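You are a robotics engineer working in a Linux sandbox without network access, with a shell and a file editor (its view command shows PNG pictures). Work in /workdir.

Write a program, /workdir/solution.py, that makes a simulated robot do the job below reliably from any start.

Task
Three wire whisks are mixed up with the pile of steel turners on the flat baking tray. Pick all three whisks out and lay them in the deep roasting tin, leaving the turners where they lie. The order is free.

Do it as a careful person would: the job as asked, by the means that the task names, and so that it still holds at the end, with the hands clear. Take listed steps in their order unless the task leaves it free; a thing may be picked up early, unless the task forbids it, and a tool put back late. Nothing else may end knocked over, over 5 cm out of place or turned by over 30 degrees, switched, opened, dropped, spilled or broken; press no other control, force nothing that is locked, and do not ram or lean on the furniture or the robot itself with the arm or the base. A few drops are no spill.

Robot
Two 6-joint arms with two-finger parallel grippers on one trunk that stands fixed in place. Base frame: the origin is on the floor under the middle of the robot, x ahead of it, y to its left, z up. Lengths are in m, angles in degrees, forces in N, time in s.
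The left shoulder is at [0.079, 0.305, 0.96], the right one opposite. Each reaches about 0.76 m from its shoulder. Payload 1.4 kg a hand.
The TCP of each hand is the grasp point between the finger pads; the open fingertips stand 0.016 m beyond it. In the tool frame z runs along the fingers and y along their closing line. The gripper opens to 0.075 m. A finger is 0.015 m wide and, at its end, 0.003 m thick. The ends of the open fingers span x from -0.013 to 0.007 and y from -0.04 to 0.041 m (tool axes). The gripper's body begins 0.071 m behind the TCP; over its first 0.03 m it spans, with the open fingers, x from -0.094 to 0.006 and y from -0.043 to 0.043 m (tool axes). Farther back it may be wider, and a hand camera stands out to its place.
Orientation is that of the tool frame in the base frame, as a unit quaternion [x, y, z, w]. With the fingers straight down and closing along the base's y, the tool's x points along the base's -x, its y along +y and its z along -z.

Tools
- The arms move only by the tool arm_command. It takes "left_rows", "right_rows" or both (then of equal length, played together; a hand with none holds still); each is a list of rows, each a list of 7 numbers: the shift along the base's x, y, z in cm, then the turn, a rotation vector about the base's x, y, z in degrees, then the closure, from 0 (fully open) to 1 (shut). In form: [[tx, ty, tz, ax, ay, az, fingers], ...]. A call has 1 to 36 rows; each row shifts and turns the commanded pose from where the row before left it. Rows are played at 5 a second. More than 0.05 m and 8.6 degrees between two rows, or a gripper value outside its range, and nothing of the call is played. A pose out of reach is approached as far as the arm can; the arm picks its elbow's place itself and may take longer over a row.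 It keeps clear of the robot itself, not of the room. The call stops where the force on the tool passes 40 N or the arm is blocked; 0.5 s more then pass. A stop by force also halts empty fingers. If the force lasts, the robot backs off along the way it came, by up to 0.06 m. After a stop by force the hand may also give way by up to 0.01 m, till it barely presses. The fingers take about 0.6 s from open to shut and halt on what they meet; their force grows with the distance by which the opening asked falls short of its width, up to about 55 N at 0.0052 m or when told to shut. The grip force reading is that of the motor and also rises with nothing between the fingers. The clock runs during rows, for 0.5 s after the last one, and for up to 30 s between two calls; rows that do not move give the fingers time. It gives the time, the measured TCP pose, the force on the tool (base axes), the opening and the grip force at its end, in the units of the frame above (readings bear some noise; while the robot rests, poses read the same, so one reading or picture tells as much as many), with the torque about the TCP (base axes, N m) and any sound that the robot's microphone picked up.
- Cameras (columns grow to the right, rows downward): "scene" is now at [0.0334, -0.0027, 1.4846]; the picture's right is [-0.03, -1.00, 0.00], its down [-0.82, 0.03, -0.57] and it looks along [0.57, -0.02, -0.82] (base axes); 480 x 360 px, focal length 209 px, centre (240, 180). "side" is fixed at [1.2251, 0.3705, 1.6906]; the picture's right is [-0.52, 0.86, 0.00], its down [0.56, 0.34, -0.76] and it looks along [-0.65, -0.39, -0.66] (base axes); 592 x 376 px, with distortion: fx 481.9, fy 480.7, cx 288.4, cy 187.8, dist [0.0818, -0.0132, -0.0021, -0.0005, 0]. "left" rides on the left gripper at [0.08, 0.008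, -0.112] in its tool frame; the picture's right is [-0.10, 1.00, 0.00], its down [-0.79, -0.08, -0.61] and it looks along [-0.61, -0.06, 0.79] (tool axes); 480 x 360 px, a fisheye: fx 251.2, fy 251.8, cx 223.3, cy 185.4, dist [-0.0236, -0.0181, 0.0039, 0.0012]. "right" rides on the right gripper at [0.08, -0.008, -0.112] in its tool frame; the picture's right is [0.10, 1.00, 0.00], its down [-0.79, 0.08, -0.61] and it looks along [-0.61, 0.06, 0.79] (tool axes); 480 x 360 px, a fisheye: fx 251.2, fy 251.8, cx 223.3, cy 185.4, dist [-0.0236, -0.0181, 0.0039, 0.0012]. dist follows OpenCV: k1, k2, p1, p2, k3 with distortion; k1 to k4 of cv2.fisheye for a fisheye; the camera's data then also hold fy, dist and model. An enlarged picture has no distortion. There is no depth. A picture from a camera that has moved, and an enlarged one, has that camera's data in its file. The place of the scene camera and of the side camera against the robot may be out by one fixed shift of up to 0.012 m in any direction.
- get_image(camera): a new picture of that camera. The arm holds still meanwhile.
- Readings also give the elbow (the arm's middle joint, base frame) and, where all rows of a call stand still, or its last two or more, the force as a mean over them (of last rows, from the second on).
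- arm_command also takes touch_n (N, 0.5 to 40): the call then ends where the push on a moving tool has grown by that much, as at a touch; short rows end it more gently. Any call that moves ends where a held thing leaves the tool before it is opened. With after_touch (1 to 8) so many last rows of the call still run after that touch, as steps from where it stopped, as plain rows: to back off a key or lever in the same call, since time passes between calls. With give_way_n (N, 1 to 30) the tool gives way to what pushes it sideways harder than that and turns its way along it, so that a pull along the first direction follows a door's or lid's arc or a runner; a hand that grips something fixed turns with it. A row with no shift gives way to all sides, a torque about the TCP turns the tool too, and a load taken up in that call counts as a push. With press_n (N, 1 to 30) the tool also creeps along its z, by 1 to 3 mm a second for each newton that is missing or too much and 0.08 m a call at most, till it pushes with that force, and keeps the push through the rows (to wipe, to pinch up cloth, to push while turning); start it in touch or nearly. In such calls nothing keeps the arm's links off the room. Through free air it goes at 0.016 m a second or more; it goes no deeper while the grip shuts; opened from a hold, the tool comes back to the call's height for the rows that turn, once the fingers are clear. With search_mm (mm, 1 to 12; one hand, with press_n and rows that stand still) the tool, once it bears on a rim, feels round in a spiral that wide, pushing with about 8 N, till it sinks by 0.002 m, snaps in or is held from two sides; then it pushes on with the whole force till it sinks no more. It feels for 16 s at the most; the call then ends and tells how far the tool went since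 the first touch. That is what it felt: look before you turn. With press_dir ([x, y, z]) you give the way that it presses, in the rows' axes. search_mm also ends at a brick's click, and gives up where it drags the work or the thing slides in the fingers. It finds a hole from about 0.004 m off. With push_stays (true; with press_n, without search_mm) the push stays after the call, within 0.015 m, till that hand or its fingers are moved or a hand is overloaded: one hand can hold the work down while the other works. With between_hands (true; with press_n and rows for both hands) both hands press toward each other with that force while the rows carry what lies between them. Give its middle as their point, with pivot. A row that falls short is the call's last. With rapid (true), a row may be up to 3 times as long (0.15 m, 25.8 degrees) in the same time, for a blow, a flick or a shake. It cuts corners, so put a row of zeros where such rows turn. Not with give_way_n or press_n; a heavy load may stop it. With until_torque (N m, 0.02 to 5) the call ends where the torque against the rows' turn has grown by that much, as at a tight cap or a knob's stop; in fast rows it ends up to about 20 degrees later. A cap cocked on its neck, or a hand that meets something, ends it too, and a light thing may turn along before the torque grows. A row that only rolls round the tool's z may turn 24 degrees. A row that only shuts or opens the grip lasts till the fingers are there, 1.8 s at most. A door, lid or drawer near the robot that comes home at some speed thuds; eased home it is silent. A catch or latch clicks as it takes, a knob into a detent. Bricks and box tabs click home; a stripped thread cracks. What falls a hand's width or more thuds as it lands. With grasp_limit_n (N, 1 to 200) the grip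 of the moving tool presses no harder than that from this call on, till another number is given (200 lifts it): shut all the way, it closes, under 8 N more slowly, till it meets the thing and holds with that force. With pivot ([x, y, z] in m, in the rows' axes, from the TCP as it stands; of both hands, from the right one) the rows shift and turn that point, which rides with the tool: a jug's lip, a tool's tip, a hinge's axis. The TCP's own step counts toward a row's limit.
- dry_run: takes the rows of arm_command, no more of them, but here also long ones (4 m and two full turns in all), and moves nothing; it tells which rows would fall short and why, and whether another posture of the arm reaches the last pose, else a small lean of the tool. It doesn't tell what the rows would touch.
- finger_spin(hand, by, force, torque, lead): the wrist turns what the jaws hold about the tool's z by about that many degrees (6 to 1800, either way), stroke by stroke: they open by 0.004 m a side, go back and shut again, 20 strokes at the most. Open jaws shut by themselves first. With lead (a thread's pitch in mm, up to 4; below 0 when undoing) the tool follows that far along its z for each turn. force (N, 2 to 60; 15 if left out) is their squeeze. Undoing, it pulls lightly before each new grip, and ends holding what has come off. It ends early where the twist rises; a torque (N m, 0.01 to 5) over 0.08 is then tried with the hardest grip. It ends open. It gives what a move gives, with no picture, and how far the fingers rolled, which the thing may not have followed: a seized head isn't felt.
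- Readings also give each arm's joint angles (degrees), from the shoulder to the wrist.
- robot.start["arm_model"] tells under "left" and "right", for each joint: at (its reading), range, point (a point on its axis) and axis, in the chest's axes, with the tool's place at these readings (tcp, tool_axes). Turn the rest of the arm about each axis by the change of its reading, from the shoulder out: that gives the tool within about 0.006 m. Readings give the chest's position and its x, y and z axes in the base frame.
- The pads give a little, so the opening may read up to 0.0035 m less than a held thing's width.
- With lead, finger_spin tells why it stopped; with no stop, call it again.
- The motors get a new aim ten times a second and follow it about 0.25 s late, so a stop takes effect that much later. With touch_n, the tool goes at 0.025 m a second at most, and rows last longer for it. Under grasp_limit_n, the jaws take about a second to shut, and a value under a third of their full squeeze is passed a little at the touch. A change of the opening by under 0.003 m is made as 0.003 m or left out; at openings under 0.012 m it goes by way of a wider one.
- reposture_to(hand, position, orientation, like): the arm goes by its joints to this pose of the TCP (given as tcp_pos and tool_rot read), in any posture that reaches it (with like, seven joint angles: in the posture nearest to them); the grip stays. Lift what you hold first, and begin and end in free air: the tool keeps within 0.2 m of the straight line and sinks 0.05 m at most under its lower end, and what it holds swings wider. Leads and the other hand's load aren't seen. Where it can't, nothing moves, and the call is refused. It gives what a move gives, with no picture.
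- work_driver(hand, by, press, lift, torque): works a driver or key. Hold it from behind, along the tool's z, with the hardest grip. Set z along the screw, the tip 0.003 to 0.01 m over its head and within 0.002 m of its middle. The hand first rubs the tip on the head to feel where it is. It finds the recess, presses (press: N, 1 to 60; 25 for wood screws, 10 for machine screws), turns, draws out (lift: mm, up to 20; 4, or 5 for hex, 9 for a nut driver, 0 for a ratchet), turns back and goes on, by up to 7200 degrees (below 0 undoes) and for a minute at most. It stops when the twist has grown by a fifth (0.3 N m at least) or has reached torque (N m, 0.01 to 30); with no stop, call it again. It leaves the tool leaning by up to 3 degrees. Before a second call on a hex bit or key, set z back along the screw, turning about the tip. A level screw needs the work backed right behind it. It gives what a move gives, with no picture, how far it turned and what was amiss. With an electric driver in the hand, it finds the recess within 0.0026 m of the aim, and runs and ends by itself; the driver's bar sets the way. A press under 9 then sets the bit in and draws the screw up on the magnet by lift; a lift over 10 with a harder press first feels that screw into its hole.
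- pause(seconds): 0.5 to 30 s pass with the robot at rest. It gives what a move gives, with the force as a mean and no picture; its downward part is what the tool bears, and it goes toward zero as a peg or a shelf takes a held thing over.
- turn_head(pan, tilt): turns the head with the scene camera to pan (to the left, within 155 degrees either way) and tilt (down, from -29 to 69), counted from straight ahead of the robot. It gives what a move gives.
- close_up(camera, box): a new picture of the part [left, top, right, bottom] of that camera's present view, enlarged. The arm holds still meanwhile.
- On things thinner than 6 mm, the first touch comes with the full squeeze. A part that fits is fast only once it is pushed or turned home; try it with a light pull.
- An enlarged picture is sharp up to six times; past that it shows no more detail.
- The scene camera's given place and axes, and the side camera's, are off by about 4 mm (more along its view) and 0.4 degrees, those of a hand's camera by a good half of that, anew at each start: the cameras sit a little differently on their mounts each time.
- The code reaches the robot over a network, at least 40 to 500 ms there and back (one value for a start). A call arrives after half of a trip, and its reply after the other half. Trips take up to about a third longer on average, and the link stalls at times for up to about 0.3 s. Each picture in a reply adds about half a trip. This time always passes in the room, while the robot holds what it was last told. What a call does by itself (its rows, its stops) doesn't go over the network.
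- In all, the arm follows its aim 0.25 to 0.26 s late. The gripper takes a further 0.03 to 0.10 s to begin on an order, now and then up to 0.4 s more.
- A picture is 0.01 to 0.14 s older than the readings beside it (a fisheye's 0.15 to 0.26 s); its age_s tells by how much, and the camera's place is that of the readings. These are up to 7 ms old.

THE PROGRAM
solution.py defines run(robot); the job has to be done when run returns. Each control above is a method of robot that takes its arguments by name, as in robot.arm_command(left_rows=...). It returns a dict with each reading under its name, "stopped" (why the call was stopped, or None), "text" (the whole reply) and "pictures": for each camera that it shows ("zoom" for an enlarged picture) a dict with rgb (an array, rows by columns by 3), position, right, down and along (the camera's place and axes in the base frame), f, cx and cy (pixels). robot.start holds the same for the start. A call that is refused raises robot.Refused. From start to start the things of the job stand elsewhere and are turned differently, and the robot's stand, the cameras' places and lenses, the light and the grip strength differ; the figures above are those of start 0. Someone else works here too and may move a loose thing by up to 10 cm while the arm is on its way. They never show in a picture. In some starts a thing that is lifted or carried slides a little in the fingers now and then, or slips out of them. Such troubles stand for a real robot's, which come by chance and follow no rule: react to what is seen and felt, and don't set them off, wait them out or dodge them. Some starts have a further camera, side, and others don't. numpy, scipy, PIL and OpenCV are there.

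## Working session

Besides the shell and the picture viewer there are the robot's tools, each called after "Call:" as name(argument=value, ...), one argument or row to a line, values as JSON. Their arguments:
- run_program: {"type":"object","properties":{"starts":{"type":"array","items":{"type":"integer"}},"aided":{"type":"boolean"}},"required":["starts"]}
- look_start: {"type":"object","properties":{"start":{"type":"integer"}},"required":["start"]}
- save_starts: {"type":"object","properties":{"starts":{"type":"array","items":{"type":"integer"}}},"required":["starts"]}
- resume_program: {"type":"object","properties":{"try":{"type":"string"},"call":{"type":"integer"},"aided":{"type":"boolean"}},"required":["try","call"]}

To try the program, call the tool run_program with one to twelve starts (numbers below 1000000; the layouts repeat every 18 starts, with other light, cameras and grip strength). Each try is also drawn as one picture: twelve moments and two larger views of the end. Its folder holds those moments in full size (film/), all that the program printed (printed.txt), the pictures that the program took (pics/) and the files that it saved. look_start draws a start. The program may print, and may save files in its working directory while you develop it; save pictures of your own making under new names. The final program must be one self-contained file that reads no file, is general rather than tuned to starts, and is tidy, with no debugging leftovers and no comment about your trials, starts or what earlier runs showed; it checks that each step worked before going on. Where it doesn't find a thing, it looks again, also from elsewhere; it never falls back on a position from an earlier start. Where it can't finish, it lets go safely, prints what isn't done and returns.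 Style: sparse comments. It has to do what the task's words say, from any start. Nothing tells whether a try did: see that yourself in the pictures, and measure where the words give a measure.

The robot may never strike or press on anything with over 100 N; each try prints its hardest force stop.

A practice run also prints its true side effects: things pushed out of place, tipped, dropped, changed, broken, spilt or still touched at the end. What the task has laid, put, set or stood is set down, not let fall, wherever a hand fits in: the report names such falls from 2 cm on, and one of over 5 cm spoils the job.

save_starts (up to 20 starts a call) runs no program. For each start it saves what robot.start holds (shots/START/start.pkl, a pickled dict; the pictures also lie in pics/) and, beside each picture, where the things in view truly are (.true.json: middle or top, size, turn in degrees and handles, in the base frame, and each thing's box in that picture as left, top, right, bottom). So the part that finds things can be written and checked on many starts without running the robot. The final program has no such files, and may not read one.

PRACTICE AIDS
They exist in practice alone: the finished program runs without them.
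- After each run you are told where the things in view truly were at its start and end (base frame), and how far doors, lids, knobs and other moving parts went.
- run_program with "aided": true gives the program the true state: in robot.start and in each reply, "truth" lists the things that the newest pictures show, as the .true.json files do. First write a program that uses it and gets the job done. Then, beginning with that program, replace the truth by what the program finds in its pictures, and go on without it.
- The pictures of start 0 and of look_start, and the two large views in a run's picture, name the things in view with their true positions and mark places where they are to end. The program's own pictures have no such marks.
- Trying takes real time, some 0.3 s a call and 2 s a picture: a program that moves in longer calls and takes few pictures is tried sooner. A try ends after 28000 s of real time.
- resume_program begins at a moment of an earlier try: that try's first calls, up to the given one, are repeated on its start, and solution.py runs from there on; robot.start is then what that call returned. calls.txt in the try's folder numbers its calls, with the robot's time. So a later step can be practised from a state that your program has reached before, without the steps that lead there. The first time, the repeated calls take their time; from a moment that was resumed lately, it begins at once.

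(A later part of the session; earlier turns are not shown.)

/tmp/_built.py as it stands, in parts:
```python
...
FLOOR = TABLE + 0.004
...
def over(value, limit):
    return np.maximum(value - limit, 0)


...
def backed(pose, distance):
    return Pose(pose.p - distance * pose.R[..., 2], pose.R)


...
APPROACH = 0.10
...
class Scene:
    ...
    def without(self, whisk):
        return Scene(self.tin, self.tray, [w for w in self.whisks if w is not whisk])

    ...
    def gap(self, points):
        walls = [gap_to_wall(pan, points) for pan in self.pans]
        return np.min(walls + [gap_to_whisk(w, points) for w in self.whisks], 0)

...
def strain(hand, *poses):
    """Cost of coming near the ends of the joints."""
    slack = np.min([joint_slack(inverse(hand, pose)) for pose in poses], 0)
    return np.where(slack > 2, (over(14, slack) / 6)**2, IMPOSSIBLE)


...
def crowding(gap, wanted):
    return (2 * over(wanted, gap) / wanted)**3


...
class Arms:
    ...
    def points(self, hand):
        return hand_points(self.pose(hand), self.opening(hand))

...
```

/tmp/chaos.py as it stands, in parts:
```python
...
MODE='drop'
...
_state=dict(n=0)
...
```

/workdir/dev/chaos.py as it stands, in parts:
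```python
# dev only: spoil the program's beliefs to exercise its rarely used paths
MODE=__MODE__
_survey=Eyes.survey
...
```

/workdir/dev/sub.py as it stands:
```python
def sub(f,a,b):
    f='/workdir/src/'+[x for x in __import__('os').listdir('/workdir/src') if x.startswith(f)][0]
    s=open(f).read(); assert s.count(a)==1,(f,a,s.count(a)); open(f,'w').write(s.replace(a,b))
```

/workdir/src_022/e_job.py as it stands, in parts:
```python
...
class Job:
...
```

```bash
cd /workdir && python - <<'EOF'
import sys; sys.path.insert(0,'/workdir/dev')
from sub import sub
sub('c','''    cost = (strain(hand, pose, backed(pose, APPROACH)) + (roll / 0.45)**2 + (lean / 0.35)**2 + (0.093 - s) / 0.015
            + 2.5 * (facing > 0) + crowding(scene.without(whisk).gap(points).min(1), 0.012)
            + (over(FLOOR - 0.003, points[..., 2].min(1)) / 0.004)**2)
''','''    cost = (strain(hand, pose, backed(pose, APPROACH)) + (roll / 0.45)**2 + (lean / 0.35)**2 + (0.093 - s) / 0.015
            + 2.5 * (facing > 0) + crowding(scene.without(whisk).gap(points).min(1), 0.012)
            + (over(FLOOR - 0.003, points[..., 2].min(1)) / 0.004)**2)
    # A grip in the middle of the handle leaves no room for the other hand.
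    cost += 8 * (s == 0.06)
''')
EOF
(OMP_NUM_THREADS=1 python dev/t31.py 0 > /tmp/a.txt 2>&1 & OMP_NUM_THREADS=1 python dev/t31.py 1 > /tmp/b.txt 2>&1; wait); sort -n /tmp/a.txt /tmp/b.txt
```

```text
0 l- s0.093 c0 d1000 h1 | l- s0.093 c3 d1000 h1 | l- s0.035 c4 d1000 h2 | l- s0.080 c6 d1000 h1 3.7s
0 l- s0.093 c0 d1000 h1 | l- s0.093 c3 d1000 h1 | l- s0.035 c4 d1000 h2 | l- s0.080 c6 d1000 h1 3.9s
0 l- s0.093 c0 d1000 h1 | l- s0.093 c3 d1000 h1 | l- s0.035 c4 d1000 h3 | l- s0.080 c6 d1000 h1 4.5s
1 l- s0.093 c0 d1000 h0 | l- s0.093 c3 d1000 h0 | l- s0.035 c4 d1000 h2 | l- s0.080 c6 d1000 h1 4.0s
1 l- s0.093 c1 d1000 h0 | l- s0.080 c4 d1000 h1 | l- s0.035 c5 d1000 h2 | l- s0.093 c7 d1000 h0 4.0s
1 r+ s0.094 c5 d2 hnan | l- s0.080 c3 d1000 h1 | l- s0.035 c4 d1000 h2 | r+ s0.094 c10 d2 hnan 2.8s
2 l- s0.093 c0 d1000 h4 | l- s0.093 c3 d1000 h4 | l- s0.035 c4 d1000 h4 | l- s0.080 c6 d1000 h4 3.5s
2 l- s0.093 c0 d1000 h4 | l- s0.093 c3 d1000 h4 | l- s0.035 c4 d1000 h5 | l- s0.080 c6 d1000 h4 3.1s
2 l- s0.093 c0 d1000 h4 | l- s0.093 c3 d1000 h4 | l- s0.035 c4 d1000 h5 | l- s0.080 c6 d1000 h4 3.1s
3 l- s0.093 c0 d1000 h0 | l- s0.093 c3 d1000 h0 | l- s0.035 c4 d11 h1 | l- s0.080 c6 d1000 h1 3.5s
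3 l- s0.093 c1 d12 h0 | l- s0.093 c4 d12 h0 | l- s0.035 c5 d10 h1 | l- s0.080 c7 d10 h1 3.8s
3 r+ s0.094 c5 d2 hnan | l- s0.080 c3 d1000 h1 | l- s0.035 c4 d11 h2 | r+ s0.094 c9 d2 hnan 2.3s
4 l- s0.093 c0 d1000 h2 | l- s0.093 c3 d1000 h2 | l- s0.035 c4 d1000 h5 | l- s0.080 c6 d1000 h2 3.0s
4 l- s0.093 c0 d1000 h2 | l- s0.093 c3 d1000 h2 | l- s0.035 c4 d1000 h6 | l- s0.080 c6 d1000 h2 3.2s
4 l- s0.093 c1 d1000 h2 | l- s0.080 c4 d1000 h2 | l- s0.035 c4 d1000 h5 | l- s0.093 c6 d1000 h2 3.0s
5 l- s0.093 c0 d8 h0 | l- s0.093 c3 d8 h0 | l- s0.035 c4 d5 hnan | l- s0.080 c6 d7 h1 2.6s
5 l- s0.093 c0 d8 h0 | l- s0.093 c3 d8 h0 | l- s0.035 c4 d5 hnan | l- s0.080 c6 d7 h1 2.7s
5 l- s0.093 c1 d8 h0 | l- s0.093 c4 d8 h0 | l- s0.035 c4 d4 hnan | l- s0.080 c6 d7 h1 2.6s
7 l- s0.092 c2 d1000 h3 | l- s0.092 c5 d1000 h3 | l+ s0.035 c7 d1000 h10 | l- s0.092 c8 d1000 h3 3.0s
7 l- s0.092 c2 d1000 h3 | l- s0.092 c5 d1000 h3 | l+ s0.036 c7 d1000 h10 | l- s0.092 c8 d1000 h3 3.2s
7 l- s0.093 c1 d1000 h3 | l- s0.093 c4 d1000 h3 | l- s0.036 c6 d1000 h1009 NOWAY | l- s0.080 c7 d1000 h3 3.1s
8 l- s0.093 c0 d1000 h2 | l- s0.093 c3 d1000 h2 | l- s0.035 c4 d1000 h3 | l- s0.080 c6 d1000 h3 3.1s
8 l- s0.093 c0 d1000 h2 | l- s0.093 c3 d1000 h2 | l- s0.035 c4 d1000 h3 | l- s0.080 c6 d1000 h3 3.1s
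8 l- s0.093 c0 d1000 h2 | l- s0.093 c3 d1000 h2 | l- s0.035 c4 d1000 h3 | l- s0.080 c6 d1000 h3 3.2s
9 l- s0.093 c0 d1000 h5 | l- s0.093 c3 d1000 h5 | l- s0.035 c4 d1000 h7 | l- s0.080 c6 d1000 h5 3.1s
9 l- s0.093 c0 d1000 h5 | l- s0.093 c3 d1000 h5 | l- s0.035 c4 d1000 h7 | l- s0.080 c6 d1000 h5 3.2s
9 l- s0.093 c1 d1000 h5 | l- s0.093 c4 d1000 h5 | l- s0.035 c5 d1000 h7 | l- s0.080 c6 d1000 h5 3.0s
10 l- s0.092 c1 d8 h3 | l- s0.092 c4 d8 h3 | l+ s0.035 c7 d4 hnan | l- s0.092 c7 d8 h3 2.6s
10 l- s0.093 c1 d8 h2 | l- s0.093 c4 d8 h2 | l- s0.036 c5 d8 h1002 | l- s0.080 c6 d9 h3 3.1s
10 l- s0.093 c1 d8 h2 | l- s0.093 c4 d8 h2 | l- s0.079 c7 d10 h3 | l- s0.035 c7 d12 h1002 3.1s
11 l- s0.093 c0 d1000 h4 | l- s0.093 c3 d1000 h4 | l- s0.035 c4 d1000 h4 | l- s0.080 c6 d1000 h4 3.2s
11 l- s0.093 c1 d1000 h4 | l- s0.080 c4 d1000 h4 | l- s0.035 c5 d1000 h4 | l- s0.093 c6 d1000 h4 3.3s
11 r+ s0.094 c5 d2 hnan | l- s0.080 c2 d1000 h4 | l- s0.035 c4 d1000 h4 | r+ s0.094 c9 d2 hnan 2.1s
12 l- s0.093 c0 d1000 h0 | l- s0.093 c3 d1000 h0 | l- s0.035 c4 d1000 h2 | l- s0.080 c6 d1000 h1 3.2s
12 l- s0.093 c0 d1000 h0 | l- s0.093 c3 d1000 h0 | l- s0.035 c4 d1000 h2 | l- s0.080 c6 d1000 h1 3.2s
12 l- s0.093 c1 d1000 h0 | l- s0.093 c4 d1000 h0 | l- s0.035 c4 d10 h1 | l- s0.080 c6 d1000 h1 3.3s
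13 l- s0.093 c0 d1000 h0 | l- s0.093 c3 d1000 h0 | l- s0.035 c4 d1000 h2 | l- s0.080 c6 d1000 h1 3.2s
13 l- s0.093 c0 d1000 h0 | l- s0.093 c3 d1000 h0 | l- s0.035 c4 d1000 h2 | l- s0.080 c6 d1000 h1 3.2s
13 l- s0.093 c1 d1000 h0 | l- s0.080 c4 d1000 h1 | l- s0.035 c5 d1000 h1 | l- s0.093 c6 d1000 h0 3.2s
14 l- s0.093 c0 d56 h2 | l- s0.093 c3 d56 h2 | l- s0.035 c4 d32 h3 | l- s0.080 c6 d52 h3 3.0s
14 l- s0.093 c0 d56 h2 | l- s0.093 c3 d56 h2 | l- s0.035 c4 d32 h3 | l- s0.080 c6 d52 h3 3.0s
14 l- s0.093 c1 d56 h2 | l- s0.093 c4 d56 h2 | l- s0.035 c4 d30 h3 | l- s0.080 c6 d54 h3 3.0s
15 l- s0.093 c0 d1000 h3 | l- s0.093 c3 d1000 h3 | l- s0.035 c4 d1000 h4 | l- s0.080 c6 d1000 h4 2.9s
15 l- s0.093 c0 d1000 h3 | l- s0.093 c3 d1000 h3 | l- s0.035 c4 d1000 h4 | l- s0.080 c6 d1000 h4 3.1s
15 l- s0.093 c1 d1000 h3 | l- s0.093 c4 d1000 h3 | l- s0.035 c5 d1000 h3 | l- s0.080 c6 d1000 h4 2.9s
16 l- s0.093 c0 d1000 h0 | l- s0.093 c3 d1000 h0 | l- s0.035 c4 d7 h2 | l- s0.080 c6 d13 h1 3.2s
16 l- s0.093 c0 d1000 h0 | l- s0.093 c3 d1000 h0 | l- s0.035 c4 d7 h2 | l- s0.080 c6 d13 h1 3.2s
16 l- s0.093 c1 d1000 h0 | l- s0.093 c4 d1000 h0 | l- s0.035 c4 d5 hnan | l- s0.080 c6 d13 h1 2.7s
17 l- s0.093 c0 d4 hnan | l- s0.093 c3 d4 hnan | l- s0.035 c4 d4 hnan | l- s0.080 c6 d4 hnan 1.1s
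17 l- s0.093 c0 d4 hnan | l- s0.093 c3 d4 hnan | l- s0.035 c4 d4 hnan | l- s0.080 c6 d4 hnan 1.1s
17 l- s0.093 c1 d3 hnan | l- s0.093 c4 d3 hnan | l- s0.035 c4 d3 hnan | l- s0.080 c6 d4 hnan 0.9s
```

```bash
cd /workdir && cat >> dev/chaos.py <<'EOF'
if MODE=='retry':
    _choose=Job.choose
    def choose(self,whisks):
        if not _state.get('loaded') and whisks:
            _state['loaded']=True
            for w in whisks:
                for _ in range(2): self.failures.append(_choose(self,[w]).pose)
        return _choose(self,whisks)
    Job.choose=choose
EOF
sed "s/__MODE__/'retry'/" dev/chaos.py > /tmp/chaos.py && dev/build.sh src/e_job.py dev/recorder.py dev/debug.py /tmp/chaos.py && python -c "import solution"
```

```text
(no output)
```

Call:
run_program(
  starts=[18,20,22,25,27,29,32,33],
  aided=true,
)

```text
start 18: the program ran to its end; ended at 258 s after 156 calls; force stops 0; side effects: none; picture: runs/026_start18/film.png
truly, at the start (base frame, m): whisk middle [0.591, 0.277, 0.895], turned -87.0 degrees; sheet top [0.632, -0.172, 0.864], turned -148.0 degrees; whisk middle [0.499, 0.269, 0.9], turned -90.0 degrees; whisk middle [0.394, 0.278, 0.896], turned -86.0 degrees; turner middle [0.505, 0.278, 0.87], turned -180.0 degrees; turner middle [0.505, 0.368, 0.87], turned 0.0 degrees; baking tray middle [0.515, 0.279, 0.87], turned 0.0 degrees; turner middle [0.505, 0.188, 0.87], turned 0.0 degrees; roasting tin middle [0.632, -0.172, 0.885], turned -148.0 degrees
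truly, at the end (base frame, m): whisk middle [0.558, -0.089, 0.888], turned 31.0 degrees; sheet top [0.631, -0.171, 0.864], turned -148.0 degrees; whisk middle [0.648, -0.254, 0.878], turned 32.0 degrees; whisk middle [0.614, -0.174, 0.878], turned 32.0 degrees
Done: all three whisks lie in the tin.

start 20: the program ran to its end; ended at 315 s after 151 calls; force stops 0; side effects: none; picture: runs/026_start20/film.png
truly, at the start (base frame, m): whisk middle [0.564, 0.268, 0.895], turned -86.0 degrees; sheet top [0.595, -0.157, 0.864], turned -94.0 degrees; whisk middle [0.476, 0.261, 0.9], turned -90.0 degrees; whisk middle [0.369, 0.27, 0.896], turned -86.0 degrees; turner middle [0.481, 0.27, 0.87], turned -180.0 degrees; baking tray middle [0.491, 0.271, 0.87], turned 0.0 degrees; turner middle [0.481, 0.36, 0.87], turned 0.0 degrees; turner middle [0.481, 0.18, 0.87], turned 0.0 degrees; roasting tin middle [0.595, -0.157, 0.885], turned -94.0 degrees
truly, at the end (base frame, m): whisk middle [0.527, -0.125, 0.892], turned -92.0 degrees; sheet top [0.595, -0.157, 0.864], turned -94.0 degrees; whisk middle [0.604, -0.202, 0.882], turned 81.0 degrees; whisk middle [0.683, -0.209, 0.878], turned 89.0 degrees
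Done: all three whisks lie in the tin.

start 22: the program ran to its end; ended at 258 s after 172 calls; force stops 0; side effects: none; picture: runs/026_start22/film.png
truly, at the start (base frame, m): whisk middle [0.591, 0.225, 0.895], turned -87.0 degrees; sheet top [0.691, -0.137, 0.864], turned -7.0 degrees; whisk middle [0.499, 0.217, 0.9], turned -90.0 degrees; whisk middle [0.393, 0.226, 0.896], turned -85.0 degrees; turner middle [0.505, 0.226, 0.87], turned -180.0 degrees; turner middle [0.505, 0.316, 0.87], turned 0.0 degrees; baking tray middle [0.515, 0.227, 0.87], turned 0.0 degrees; roasting tin middle [0.691, -0.137, 0.885], turned -7.0 degrees; turner middle [0.505, 0.136, 0.87], turned 0.0 degrees
truly, at the end (base frame, m): whisk middle [0.664, -0.049, 0.882], turned -26.0 degrees; sheet top [0.691, -0.137, 0.864], turned -7.0 degrees; whisk middle [0.651, -0.138, 0.888], turned -29.0 degrees; whisk middle [0.631, -0.227, 0.882], turned -16.0 degrees
Done: all three whisks lie in the tin.

start 25: the program ran to its end; ended at 414 s after 231 calls; force stops 0; side effects: none; picture: runs/026_start25/film.png
truly, at the start (base frame, m): whisk middle [0.591, 0.485, 0.895], turned -87.0 degrees; sheet top [0.676, 0.116, 0.864], turned 13.0 degrees; whisk middle [0.498, 0.474, 0.9], turned -90.0 degrees; whisk middle [0.393, 0.486, 0.896], turned -85.0 degrees; turner middle [0.505, 0.486, 0.87], turned -180.0 degrees; turner middle [0.505, 0.576, 0.87], turned 0.0 degrees; baking tray middle [0.515, 0.487, 0.87], turned 0.0 degrees; turner middle [0.505, 0.396, 0.87], turned 0.0 degrees
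truly, at the end (base frame, m): whisk middle [0.659, 0.006, 0.882], turned 4.0 degrees; sheet top [0.676, 0.116, 0.864], turned 13.0 degrees; whisk middle [0.626, 0.192, 0.882], turned 25.0 degrees; whisk middle [0.64, 0.088, 0.882], turned -1.0 degrees
Setback: there is no way to bring the whisk to the tin.
Setback: there is no way to bring the whisk to the tin.
Setback: there is no way to bring the whisk to the tin.
Done: all three whisks lie in the tin.

start 27: the program ran to its end; ended at 261 s after 173 calls; force stops 0; side effects: none; picture: runs/026_start27/film.png
truly, at the start (base frame, m): whisk middle [0.641, 0.293, 0.895], turned -87.0 degrees; sheet top [0.689, -0.145, 0.864], turned -34.0 degrees; whisk middle [0.55, 0.285, 0.9], turned -90.0 degrees; whisk middle [0.444, 0.294, 0.896], turned -85.0 degrees; turner middle [0.555, 0.294, 0.87], turned -180.0 degrees; baking tray middle [0.565, 0.295, 0.87], turned 0.0 degrees; turner middle [0.555, 0.384, 0.87], turned 0.0 degrees; turner middle [0.555, 0.204, 0.87], turned 0.0 degrees; roasting tin middle [0.689, -0.145, 0.885], turned -34.0 degrees
truly, at the end (base frame, m): whisk middle [0.715, -0.059, 0.882], turned -38.0 degrees; sheet top [0.689, -0.145, 0.864], turned -34.0 degrees; whisk middle [0.656, -0.133, 0.882], turned -40.0 degrees; whisk middle [0.612, -0.205, 0.882], turned -39.0 degrees
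Done: all three whisks lie in the tin.

start 29: the program ran to its end; ended at 308 s after 161 calls; force stops 0; side effects: none; picture: runs/026_start29/film.png
truly, at the start (base frame, m): whisk middle [0.601, 0.119, 0.895], turned -87.0 degrees; sheet top [0.554, -0.29, 0.864], turned -86.0 degrees; whisk middle [0.509, 0.112, 0.9], turned -91.0 degrees; whisk middle [0.403, 0.12, 0.896], turned -86.0 degrees; turner middle [0.515, 0.12, 0.87], turned -180.0 degrees; turner middle [0.515, 0.21, 0.87], turned 0.0 degrees; roasting tin middle [0.554, -0.29, 0.885], turned -86.0 degrees; baking tray middle [0.525, 0.121, 0.87], turned 0.0 degrees; turner middle [0.515, 0.03, 0.87], turned 0.0 degrees
truly, at the end (base frame, m): whisk middle [0.646, -0.316, 0.882], turned -91.0 degrees; sheet top [0.554, -0.29, 0.864], turned -86.0 degrees; whisk middle [0.559, -0.292, 0.888], turned 88.0 degrees; whisk middle [0.467, -0.325, 0.882], turned -93.0 degrees
Done: all three whisks lie in the tin.

start 32: the program ran to its end; ended at 209 s after 145 calls; force stops 0; side effects: none; picture: runs/026_start32/film.png
truly, at the start (base frame, m): whisk middle [0.591, 0.307, 0.895], turned -87.0 degrees; sheet top [0.545, -0.151, 0.864], turned -101.0 degrees; whisk middle [0.499, 0.299, 0.9], turned -90.0 degrees; whisk middle [0.394, 0.308, 0.896], turned -85.0 degrees; roasting tin middle [0.545, -0.151, 0.885], turned -101.0 degrees; turner middle [0.505, 0.308, 0.87], turned -180.0 degrees; baking tray middle [0.515, 0.309, 0.87], turned 0.0 degrees; turner middle [0.505, 0.398, 0.87], turned 0.0 degrees; turner middle [0.505, 0.218, 0.87], turned 0.0 degrees
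truly, at the end (base frame, m): whisk middle [0.555, -0.111, 0.892], turned -102.0 degrees; sheet top [0.545, -0.151, 0.864], turned -101.0 degrees; whisk middle [0.471, -0.114, 0.892], turned -101.0 degrees; whisk middle [0.632, -0.209, 0.878], turned 78.0 degrees
Done: all three whisks lie in the tin.

start 33: the program ran to its end; ended at 272 s after 176 calls; force stops 0; side effects: none; picture: runs/026_start33/film.png
truly, at the start (base frame, m): whisk middle [0.641, 0.17, 0.895], turned -87.0 degrees; sheet top [0.557, -0.267, 0.864], turned -74.0 degrees; whisk middle [0.548, 0.162, 0.9], turned -90.0 degrees; whisk middle [0.443, 0.171, 0.896], turned -85.0 degrees; roasting tin middle [0.557, -0.267, 0.885], turned -74.0 degrees; turner middle [0.555, 0.171, 0.87], turned -180.0 degrees; turner middle [0.555, 0.261, 0.87], turned 0.0 degrees; baking tray middle [0.565, 0.172, 0.87], turned 0.0 degrees; turner middle [0.555, 0.081, 0.87], turned 0.0 degrees
truly, at the end (base frame, m): whisk middle [0.651, -0.237, 0.882], turned -79.0 degrees; sheet top [0.557, -0.267, 0.864], turned -74.0 degrees; whisk middle [0.571, -0.296, 0.882], turned -80.0 degrees; whisk middle [0.48, -0.327, 0.882], turned -82.0 degrees
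Done: all three whisks lie in the tin.
```

```bash
cd /workdir && cp dev/solution_final_a.py solution.py; for d in runs/026_*; do echo == $d; grep -E "choose|FAILED|set down|handed|swing" $d/events.txt | cut -c1-150; done
```

```text
== runs/026_start18
t6 c14 choose ('left', 0.4, '(0.589 0.288 0.895 y-87 t5)', 's0.093', 'ax', [-1.0, 0.0, 0.0], 'roll15')
t6 c14 choose ('left', 3.4, '(0.589 0.288 0.895 y-87 t5)', 's0.093', 'ax', [-1.0, 0.0, 0.0], 'roll15')
t6 c14 choose ('left', 0.0, '(0.393 0.286 0.895 y-86 t5)', 's0.093', 'ax', [-1.0, 0.0, 0.0], 'roll5')
t6 c14 choose ('left', 3.0, '(0.393 0.286 0.895 y-86 t5)', 's0.093', 'ax', [-1.0, 0.0, 0.0], 'roll5')
t6 c14 choose ('left', 0.2, '(0.500 0.267 0.895 y-91 t4)', 's0.093', 'ax', [-1.0, 0.0, 0.0], 'roll10')
t6 c14 choose ('left', 3.2, '(0.500 0.267 0.895 y-91 t4)', 's0.093', 'ax', [-1.0, 0.0, 0.0], 'roll10')
t6 c14 choose ('left', 4.4, '(0.589 0.288 0.895 y-87 t5)', 's0.035', 'ax', [-1.0, 0.0, 0.0], 'roll15')
t53 c33 set down left cost5.4 (0.553 -0.108 0.888 y31 t5)
t66 c49 choose ('left', 3.9, '(0.394 0.288 0.895 y-86 t5)', 's0.035', 'ax', [-1.0, 0.0, 0.0], 'roll5')
t103 c63 swing left 0 [1.47, 0.84, 0.66, 0.33] believed (0.523 0.005 1.041 y1 t-2) fit (0.528 0.013 1.037 y3 t-5) TRUE (0.539 0.013 1.024 y0 t65)
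t134 c76 handed over cost2.1 taken s0.099 [-0.94  0.    0.34] roll70
t149 c87 set down right cost0.4 (0.600 -0.185 0.888 y31 t5)
t158 c102 choose ('left', 4.0, '(0.499 0.267 0.895 y-91 t4)', 's0.035', 'ax', [-1.0, 0.0, 0.0], 'roll10')
t198 c117 swing left 0 [1.65, 0.69, 0.57, 0.28] believed (0.526 0.005 1.044 y1 t-2) fit (0.529 0.011 1.044 y4 t-3) TRUE (0.541 0.009 1.025 y0 t71)
t229 c130 handed over cost2.5 taken s0.099 [-0.94  0.    0.34] roll70
t244 c141 set down right cost0.8 (0.647 -0.261 0.888 y31 t5)
t253 c156 choose None
== runs/026_start20
t6 c12 choose ('left', 0.3, '(0.564 0.263 0.895 y-86 t5)', 's0.093', 'ax', [-1.0, 0.0, 0.0], 'roll15')
t6 c12 choose ('left', 3.3, '(0.564 0.263 0.895 y-86 t5)', 's0.093', 'ax', [-1.0, 0.0, 0.0], 'roll15')
t6 c12 choose ('left', 0.0, '(0.372 0.265 0.895 y-86 t5)', 's0.093', 'ax', [-1.0, 0.0, 0.0], 'roll5')
t6 c12 choose ('left', 3.0, '(0.372 0.265 0.895 y-86 t5)', 's0.093', 'ax', [-1.0, 0.0, 0.0], 'roll5')
t6 c12 choose ('left', 0.2, '(0.481 0.258 0.895 y-91 t5)', 's0.093', 'ax', [-1.0, 0.0, 0.0], 'roll10')
t6 c12 choose ('left', 3.2, '(0.481 0.258 0.895 y-91 t5)', 's0.093', 'ax', [-1.0, 0.0, 0.0], 'roll10')
t6 c12 choose ('left', 4.2, '(0.564 0.263 0.895 y-86 t5)', 's0.035', 'ax', [-1.0, 0.0, 0.0], 'roll15')
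t65 c34 set down left cost3.4 (0.512 -0.120 0.888 y-94 t5)
t78 c48 choose ('left', 3.9, '(0.372 0.265 0.895 y-86 t5)', 's0.035', 'ax', [-1.0, 0.0, 0.0], 'roll5')
t122 c61 swing left 0 [1.86, 1.85, 0.53, 0.45] believed (0.523 0.006 1.037 y1 t-3) fit (0.523 -0.013 1.031 y-2 t-8) TRUE (0.523 -0.003 1.028 y-6 t73)
t159 c74 handed over cost4.8 taken s0.099 [-0.94  0.    0.34] roll70
t180 c86 set down right cost3.0 (0.687 -0.205 0.888 y86 t5)
t192 c99 choose ('left', 4.3, '(0.479 0.243 0.895 y-91 t5)', 's0.093', 'ax', [-1.0, 0.0, 0.0], 'roll10')
t236 c112 swing left 0 [1.53, 0.49, 0.49, 0.47] believed (0.526 0.004 1.045 y1 t-1) fit (0.523 0.003 1.042 y0 t-5) TRUE (0.526 0.013 1.043 y-3 t75)
t274 c126 handed over cost2.9 taken s0.039 [-0.94  0.    0.34] roll50
t295 c138 set down right cost2.9 (0.596 -0.198 0.888 y86 t5)
t306 c151 choose None
== runs/026_start22
t6 c14 choose ('left', 0.0, '(0.386 0.224 0.895 y-85 t5)', 's0.093', 'ax', [-1.0, 0.0, 0.0], 'roll5')
t6 c14 choose ('left', 3.0, '(0.386 0.224 0.895 y-85 t5)', 's0.093', 'ax', [-1.0, 0.0, 0.0], 'roll5')
t6 c14 choose ('left', 0.3, '(0.579 0.221 0.895 y-86 t5)', 's0.093', 'ax', [-1.0, 0.0, 0.0], 'roll15')
t6 c14 choose ('left', 3.3, '(0.579 0.221 0.895 y-86 t5)', 's0.093', 'ax', [-1.0, 0.0, 0.0], 'roll15')
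t6 c14 choose ('left', 0.2, '(0.492 0.204 0.895 y-90 t5)', 's0.093', 'ax', [-1.0, 0.0, 0.0], 'roll10')
t6 c14 choose ('left', 3.2, '(0.492 0.204 0.895 y-90 t5)', 's0.093', 'ax', [-1.0, 0.0, 0.0], 'roll10')
t6 c14 choose ('left', 3.9, '(0.386 0.224 0.895 y-85 t5)', 's0.035', 'ax', [-1.0, 0.0, 0.0], 'roll5')
t39 c28 swing left 0 [2.19, 0.89, 0.69, 0.5] believed (0.523 0.006 1.038 y1 t-3) fit (0.520 -0.003 1.035 y3 t-3) TRUE (0.522 0.003 1.040 y-1 t71)
t70 c42 handed over cost2.3 taken s0.099 [-0.94  0.    0.34] roll70
t81 c52 set down right cost0.6 (0.644 -0.225 0.888 y-7 t5)
t90 c67 choose ('left', 4.1, '(0.491 0.202 0.895 y-91 t5)', 's0.035', 'ax', [-1.0, 0.0, 0.0], 'roll10')
t124 c82 swing left 0 [2.1, 0.69, 0.66, 0.52] believed (0.526 0.004 1.044 y1 t-2) fit (0.517 -0.004 1.050 y2 t-2) TRUE (0.525 0.001 1.046 y-2 t78)
t153 c95 handed over cost2.9 taken s0.099 [-0.94  0.    0.34] roll70
t163 c105 set down right cost1.3 (0.653 -0.136 0.888 y-7 t5)
t173 c120 choose ('left', 4.2, '(0.585 0.221 0.895 y-90 t5)', 's0.035', 'ax', [-1.0, 0.0, 0.0], 'roll15')
t207 c134 swing left 0 [2.21, 2.13, 0.91, 0.69] believed (0.526 0.004 1.044 y1 t-2) fit (0.524 -0.116 1.010 y-22 t-8) TRUE (0.522 0.003 1.044 y-1 t97)
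t235 c147 handed over cost5.1 taken s0.099 [-0.94  0.    0.34] roll70
t246 c157 set down right cost3.7 (0.665 -0.047 0.888 y-13 t5)
t256 c172 choose None
== runs/026_start25
t6 c12 choose ('left', 0.9, '(0.583 0.479 0.895 y-86 t5)', 's0.093', 'ax', [-0.98, -0.0, -0.17], 'roll20')
t6 c12 choose ('left', 3.9, '(0.583 0.479 0.895 y-86 t5)', 's0.093', 'ax', [-0.98, -0.0, -0.17], 'roll20')
t6 c12 choose ('left', 2.1, '(0.389 0.481 0.895 y-85 t5)', 's0.092', 'ax', [-0.94, -0.0, -0.34], 'roll-5')
t6 c12 choose ('left', 5.1, '(0.389 0.481 0.895 y-85 t5)', 's0.092', 'ax', [-0.94, -0.0, -0.34], 'roll-5')
t6 c12 choose ('left', 1.8, '(0.493 0.463 0.896 y-92 t5)', 's0.092', 'ax', [-0.94, -0.0, -0.34], 'roll5')
t6 c12 choose ('left', 4.8, '(0.493 0.463 0.896 y-92 t5)', 's0.092', 'ax', [-0.94, -0.0, -0.34], 'roll5')
t6 c12 choose ('left', 5.7, '(0.583 0.479 0.895 y-86 t5)', 's0.036', 'ax', [-0.94, -0.0, -0.34], 'roll20')
t38 c22 FAILED transfer None
t57 c29 set down left cost4.3 (0.578 0.491 0.896 y90 t5)
t65 c42 choose ('left', 0.6, '(0.590 0.485 0.895 y84 t5)', 's0.093', 'ax', [-1.0, 0.0, 0.0], 'roll-20')
t100 c55 swing left 0 [1.91, 0.64, 0.55] believed (0.527 0.004 1.044 y1 t-1) fit (0.528 -0.008 1.041 y-0 t-3) TRUE (0.529 -0.001 1.040 y-4 t98)
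t132 c68 handed over cost3.2 taken s0.027 [-0.94  0.    0.34] roll50
t144 c78 set down right cost2.5 (0.666 0.019 0.888 y12 t5)
t154 c91 choose ('left', 6.8, '(0.390 0.481 0.895 y-86 t5)', 's0.035', 'ax', [0.98, -0.0, -0.17], 'roll10')
t180 c101 FAILED transfer None
t201 c107 set down left cost1.6 (0.389 0.492 0.896 y90 t5)
t212 c120 choose ('left', 0.0, '(0.387 0.500 0.895 y90 t5)', 's0.093', 'ax', [-1.0, 0.0, 0.0], 'roll-5')
t246 c133 swing left 0 [1.77, 0.61, 0.49] believed (0.527 0.003 1.046 y1 t-1) fit (0.522 -0.004 1.039 y-1 t-3) TRUE (0.526 0.001 1.040 y-5 t124)
t279 c146 handed over cost5.4 taken s0.027 [-0.94  0.    0.34] roll50
t289 c156 set down right cost4.9 (0.647 0.107 0.888 y12 t5)
t302 c170 choose ('left', 7.3, '(0.494 0.462 0.896 y-95 t5)', 's0.036', 'ax', [0.98, -0.0, -0.17], 'roll20')
t329 c180 FAILED transfer None
t348 c186 set down left cost1.0 (0.398 0.490 0.896 y90 t5)
t359 c199 choose ('left', 0.0, '(0.392 0.483 0.895 y89 t5)', 's0.093', 'ax', [-1.0, 0.0, 0.0], 'roll-5')
t400 c218 set down left cost7.2 (0.631 0.180 0.888 y24 t5)
t409 c231 choose None
== runs/026_start27
t6 c14 choose ('left', 0.9, '(0.634 0.291 0.895 y-86 t5)', 's0.093', 'ax', [-1.0, 0.0, 0.0], 'roll25')
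t6 c14 choose ('left', 3.9, '(0.634 0.291 0.895 y-86 t5)', 's0.093', 'ax', [-1.0, 0.0, 0.0], 'roll25')
t6 c14 choose ('left', 0.1, '(0.439 0.290 0.895 y-86 t5)', 's0.093', 'ax', [-1.0, 0.0, 0.0], 'roll5')
t6 c14 choose ('left', 3.1, '(0.439 0.290 0.895 y-86 t5)', 's0.093', 'ax', [-1.0, 0.0, 0.0], 'roll5')
t6 c14 choose ('left', 0.3, '(0.547 0.275 0.895 y-91 t5)', 's0.093', 'ax', [-1.0, 0.0, 0.0], 'roll15')
t6 c14 choose ('left', 3.3, '(0.547 0.275 0.895 y-91 t5)', 's0.093', 'ax', [-1.0, 0.0, 0.0], 'roll15')
t6 c14 choose ('left', 4.0, '(0.439 0.290 0.895 y-86 t5)', 's0.035', 'ax', [-1.0, 0.0, 0.0], 'roll5')
t42 c28 swing left 0 [1.9, 0.7, 0.61, 0.47] believed (0.524 0.006 1.039 y1 t-2) fit (0.517 -0.001 1.029 y-2 t-11) TRUE (0.531 0.006 1.020 y-5 t63)
t69 c41 handed over cost2.4 taken s0.099 [-0.94  0.    0.34] roll70
t81 c52 set down right cost0.8 (0.608 -0.201 0.888 y-35 t5)
t91 c67 choose ('left', 4.3, '(0.546 0.272 0.895 y-91 t4)', 's0.035', 'ax', [-1.0, 0.0, 0.0], 'roll15')
t126 c82 swing left 0 [2.21, 0.66, 0.61, 0.5] believed (0.527 0.007 1.044 y1 t-1) fit (0.510 -0.012 1.035 y-5 t-13) TRUE (0.529 -0.004 1.016 y-9 t97)
t155 c95 handed over cost3.1 taken s0.099 [-0.94  0.    0.34] roll70
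t166 c105 set down right cost1.6 (0.656 -0.128 0.888 y-35 t5)
t176 c120 choose ('left', 4.8, '(0.641 0.289 0.895 y-91 t5)', 's0.035', 'ax', [-1.0, 0.0, 0.0], 'roll25')
t210 c134 swing left 0 [1.98, 1.77, 0.61, 0.55] believed (0.528 0.004 1.033 y1 t-2) fit (0.533 -0.113 1.001 y-30 t-10) TRUE (0.532 0.013 1.015 y-2 t96
t238 c147 handed over cost6.0 taken s0.099 [-0.94  0.    0.34] roll70
t248 c157 set down right cost4.7 (0.698 -0.066 0.888 y-35 t5)
t259 c173 choose None
== runs/026_start29
t7 c14 choose ('left', 0.9, '(0.603 0.119 0.895 y-86 t5)', 's0.093', 'ax', [-0.98, 0.0, 0.17], 'roll20')
t7 c14 choose ('left', 3.8, '(0.603 0.119 0.895 y-86 t5)', 's0.080', 'ax', [-1.0, 0.0, 0.0], 'roll20')
t7 c14 choose ('right', 4.9, '(0.404 0.123 0.895 y-86 t5)', 's0.094', 'ax', [0.94, -0.0, -0.34], 'roll30')
t7 c14 choose ('right', 7.9, '(0.404 0.123 0.895 y-86 t5)', 's0.094', 'ax', [0.94, -0.0, -0.34], 'roll30')
t7 c14 choose ('right', 7.1, '(0.516 0.113 0.895 y-90 t5)', 's0.095', 'ax', [0.87, -0.0, -0.5], 'roll40')
t7 c14 choose ('left', 2.8, '(0.516 0.113 0.895 y-90 t5)', 's0.080', 'ax', [-1.0, 0.0, 0.0], 'roll15')
t7 c14 choose ('left', 3.9, '(0.404 0.123 0.895 y-86 t5)', 's0.035', 'ax', [-1.0, 0.0, 0.0], 'roll5')
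t54 c28 swing left 0 [1.56, 0.68, 0.62, 0.4] believed (0.525 0.005 1.043 y1 t-2) fit (0.535 -0.014 1.040 y-5 t-5) TRUE (0.527 -0.005 1.040 y-8 t81)
t89 c41 handed over cost2.0 taken s0.099 [-0.94  0.    0.34] roll70
t108 c53 set down right cost0.3 (0.469 -0.334 0.888 y-86 t5)
t117 c68 choose ('right', 9.8, '(0.513 0.101 0.895 y-91 t4)', 's0.095', 'ax', [0.87, -0.0, -0.5], 'roll35')
t182 c93 set down right cost0.8 (0.555 -0.297 0.888 y94 t5)
t191 c108 choose ('left', 4.6, '(0.602 0.120 0.895 y-87 t5)', 's0.035', 'ax', [-1.0, 0.0, 0.0], 'roll20')
t235 c121 swing left 0 [1.66, 0.91, 0.89, 0.65] believed (0.476 0.005 1.033 y1 t-3) fit (0.486 -0.012 1.027 y-2 t-5) TRUE (0.479 -0.006 1.025 y-8 t90)
t270 c134 handed over cost4.0 taken s0.100 [-1.  0.  0.] roll60
t289 c146 set down right cost2.4 (0.648 -0.322 0.888 y-86 t5)
t299 c161 choose None
== runs/026_start32
t7 c14 choose ('left', 0.4, '(0.588 0.306 0.895 y-86 t5)', 's0.093', 'ax', [-1.0, 0.0, 0.0], 'roll15')
t7 c14 choose ('left', 3.4, '(0.588 0.306 0.895 y-86 t5)', 's0.093', 'ax', [-1.0, 0.0, 0.0], 'roll15')
t7 c14 choose ('left', 0.0, '(0.394 0.303 0.895 y-85 t5)', 's0.093', 'ax', [-1.0, 0.0, 0.0], 'roll5')
t7 c14 choose ('left', 3.0, '(0.394 0.303 0.895 y-85 t5)', 's0.093', 'ax', [-1.0, 0.0, 0.0], 'roll5')
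t7 c14 choose ('left', 0.2, '(0.498 0.287 0.895 y-91 t5)', 's0.093', 'ax', [-1.0, 0.0, 0.0], 'roll10')
t7 c14 choose ('left', 3.2, '(0.498 0.287 0.895 y-91 t5)', 's0.093', 'ax', [-1.0, 0.0, 0.0], 'roll10')
t7 c14 choose ('left', 4.0, '(0.498 0.287 0.895 y-91 t5)', 's0.035', 'ax', [-1.0, 0.0, 0.0], 'roll10')
t49 c36 set down left cost2.7 (0.463 -0.117 0.888 y-102 t5)
t61 c52 choose ('left', 4.5, '(0.594 0.306 0.895 y-89 t5)', 's0.035', 'ax', [-1.0, 0.0, 0.0], 'roll20')
t102 c74 set down left cost5.6 (0.555 -0.119 0.888 y-102 t5)
t114 c90 choose ('left', 4.0, '(0.397 0.308 0.895 y-88 t5)', 's0.035', 'ax', [-1.0, 0.0, 0.0], 'roll5')
t150 c104 swing left 0 [1.91, 1.58, 0.66, 0.49] believed (0.523 0.005 1.039 y1 t-2) fit (0.457 -0.093 1.003 y-80 t-19) TRUE (0.528 0.008 1.029 y0 t67)
t180 c117 handed over cost3.4 taken s0.099 [-0.94  0.    0.34] roll70
t195 c130 set down right cost1.7 (0.628 -0.208 0.888 y78 t5)
t205 c145 choose None
== runs/026_start33
t6 c14 choose ('left', 1.2, '(0.649 0.174 0.895 y-88 t5)', 's0.093', 'ax', [-0.98, 0.0, 0.17], 'roll25')
t6 c14 choose ('left', 4.2, '(0.649 0.174 0.895 y-88 t5)', 's0.093', 'ax', [-0.98, 0.0, 0.17], 'roll25')
t6 c14 choose ('left', 0.1, '(0.450 0.176 0.895 y-86 t5)', 's0.093', 'ax', [-1.0, 0.0, 0.0], 'roll5')
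t6 c14 choose ('left', 3.1, '(0.450 0.176 0.895 y-86 t5)', 's0.093', 'ax', [-1.0, 0.0, 0.0], 'roll5')
t6 c14 choose ('left', 0.3, '(0.559 0.158 0.895 y-91 t5)', 's0.093', 'ax', [-1.0, 0.0, 0.0], 'roll15')
t6 c14 choose ('left', 3.3, '(0.559 0.158 0.895 y-91 t5)', 's0.093', 'ax', [-1.0, 0.0, 0.0], 'roll15')
t6 c14 choose ('left', 3.9, '(0.450 0.176 0.895 y-86 t5)', 's0.035', 'ax', [-1.0, 0.0, 0.0], 'roll5')
t42 c28 swing left 0 [1.59, 0.84, 0.56, 0.5] believed (0.524 0.005 1.041 y1 t-2) fit (0.538 0.001 1.043 y5 t1) TRUE (0.530 0.006 1.034 y2 t68)
t72 c41 handed over cost1.9 taken s0.099 [-0.94  0.    0.34] roll70
t86 c54 set down right cost0.2 (0.484 -0.324 0.888 y-75 t5)
t94 c69 choose ('left', 4.3, '(0.558 0.152 0.895 y-92 t4)', 's0.035', 'ax', [-1.0, 0.0, 0.0], 'roll15')
t130 c83 swing left 0 [1.6, 0.82, 0.61, 0.51] believed (0.527 0.004 1.031 y1 t-3) fit (0.535 -0.012 1.023 y-0 t-6) TRUE (0.532 -0.006 1.015 y-4 t94)
t158 c96 handed over cost2.1 taken s0.099 [-0.94  0.    0.34] roll70
t172 c108 set down right cost0.7 (0.571 -0.301 0.888 y-75 t5)
t180 c123 choose ('left', 5.0, '(0.656 0.171 0.895 y-89 t5)', 's0.035', 'ax', [-1.0, 0.0, 0.0], 'roll25')
t216 c136 swing left 0 [1.47, 0.8, 0.76, 0.53] believed (0.528 0.003 1.032 y1 t-3) fit (0.536 -0.002 1.034 y5 t-1) TRUE (0.530 0.004 1.020 y2 t97)
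t246 c149 handed over cost3.4 taken s0.099 [-0.94  0.    0.34] roll70
t260 c161 set down right cost2.2 (0.648 -0.243 0.888 y-75 t5)
t269 c176 choose None
```

```bash
cd /workdir && dev/build.sh src/e_job.py && python -c "import solution" && diff dev/solution_final_a.py solution.py; cp solution.py dev/solution_final_b.py; rm -rf src_026; cp -r src src_026; md5sum solution.py
```

```text
666a667,668
>     # A grip in the middle of the handle leaves no room for the other hand.
>     cost += 8 * (s == 0.06)
d6285ca664b39749be524d4e4df823e3  solution.py
```

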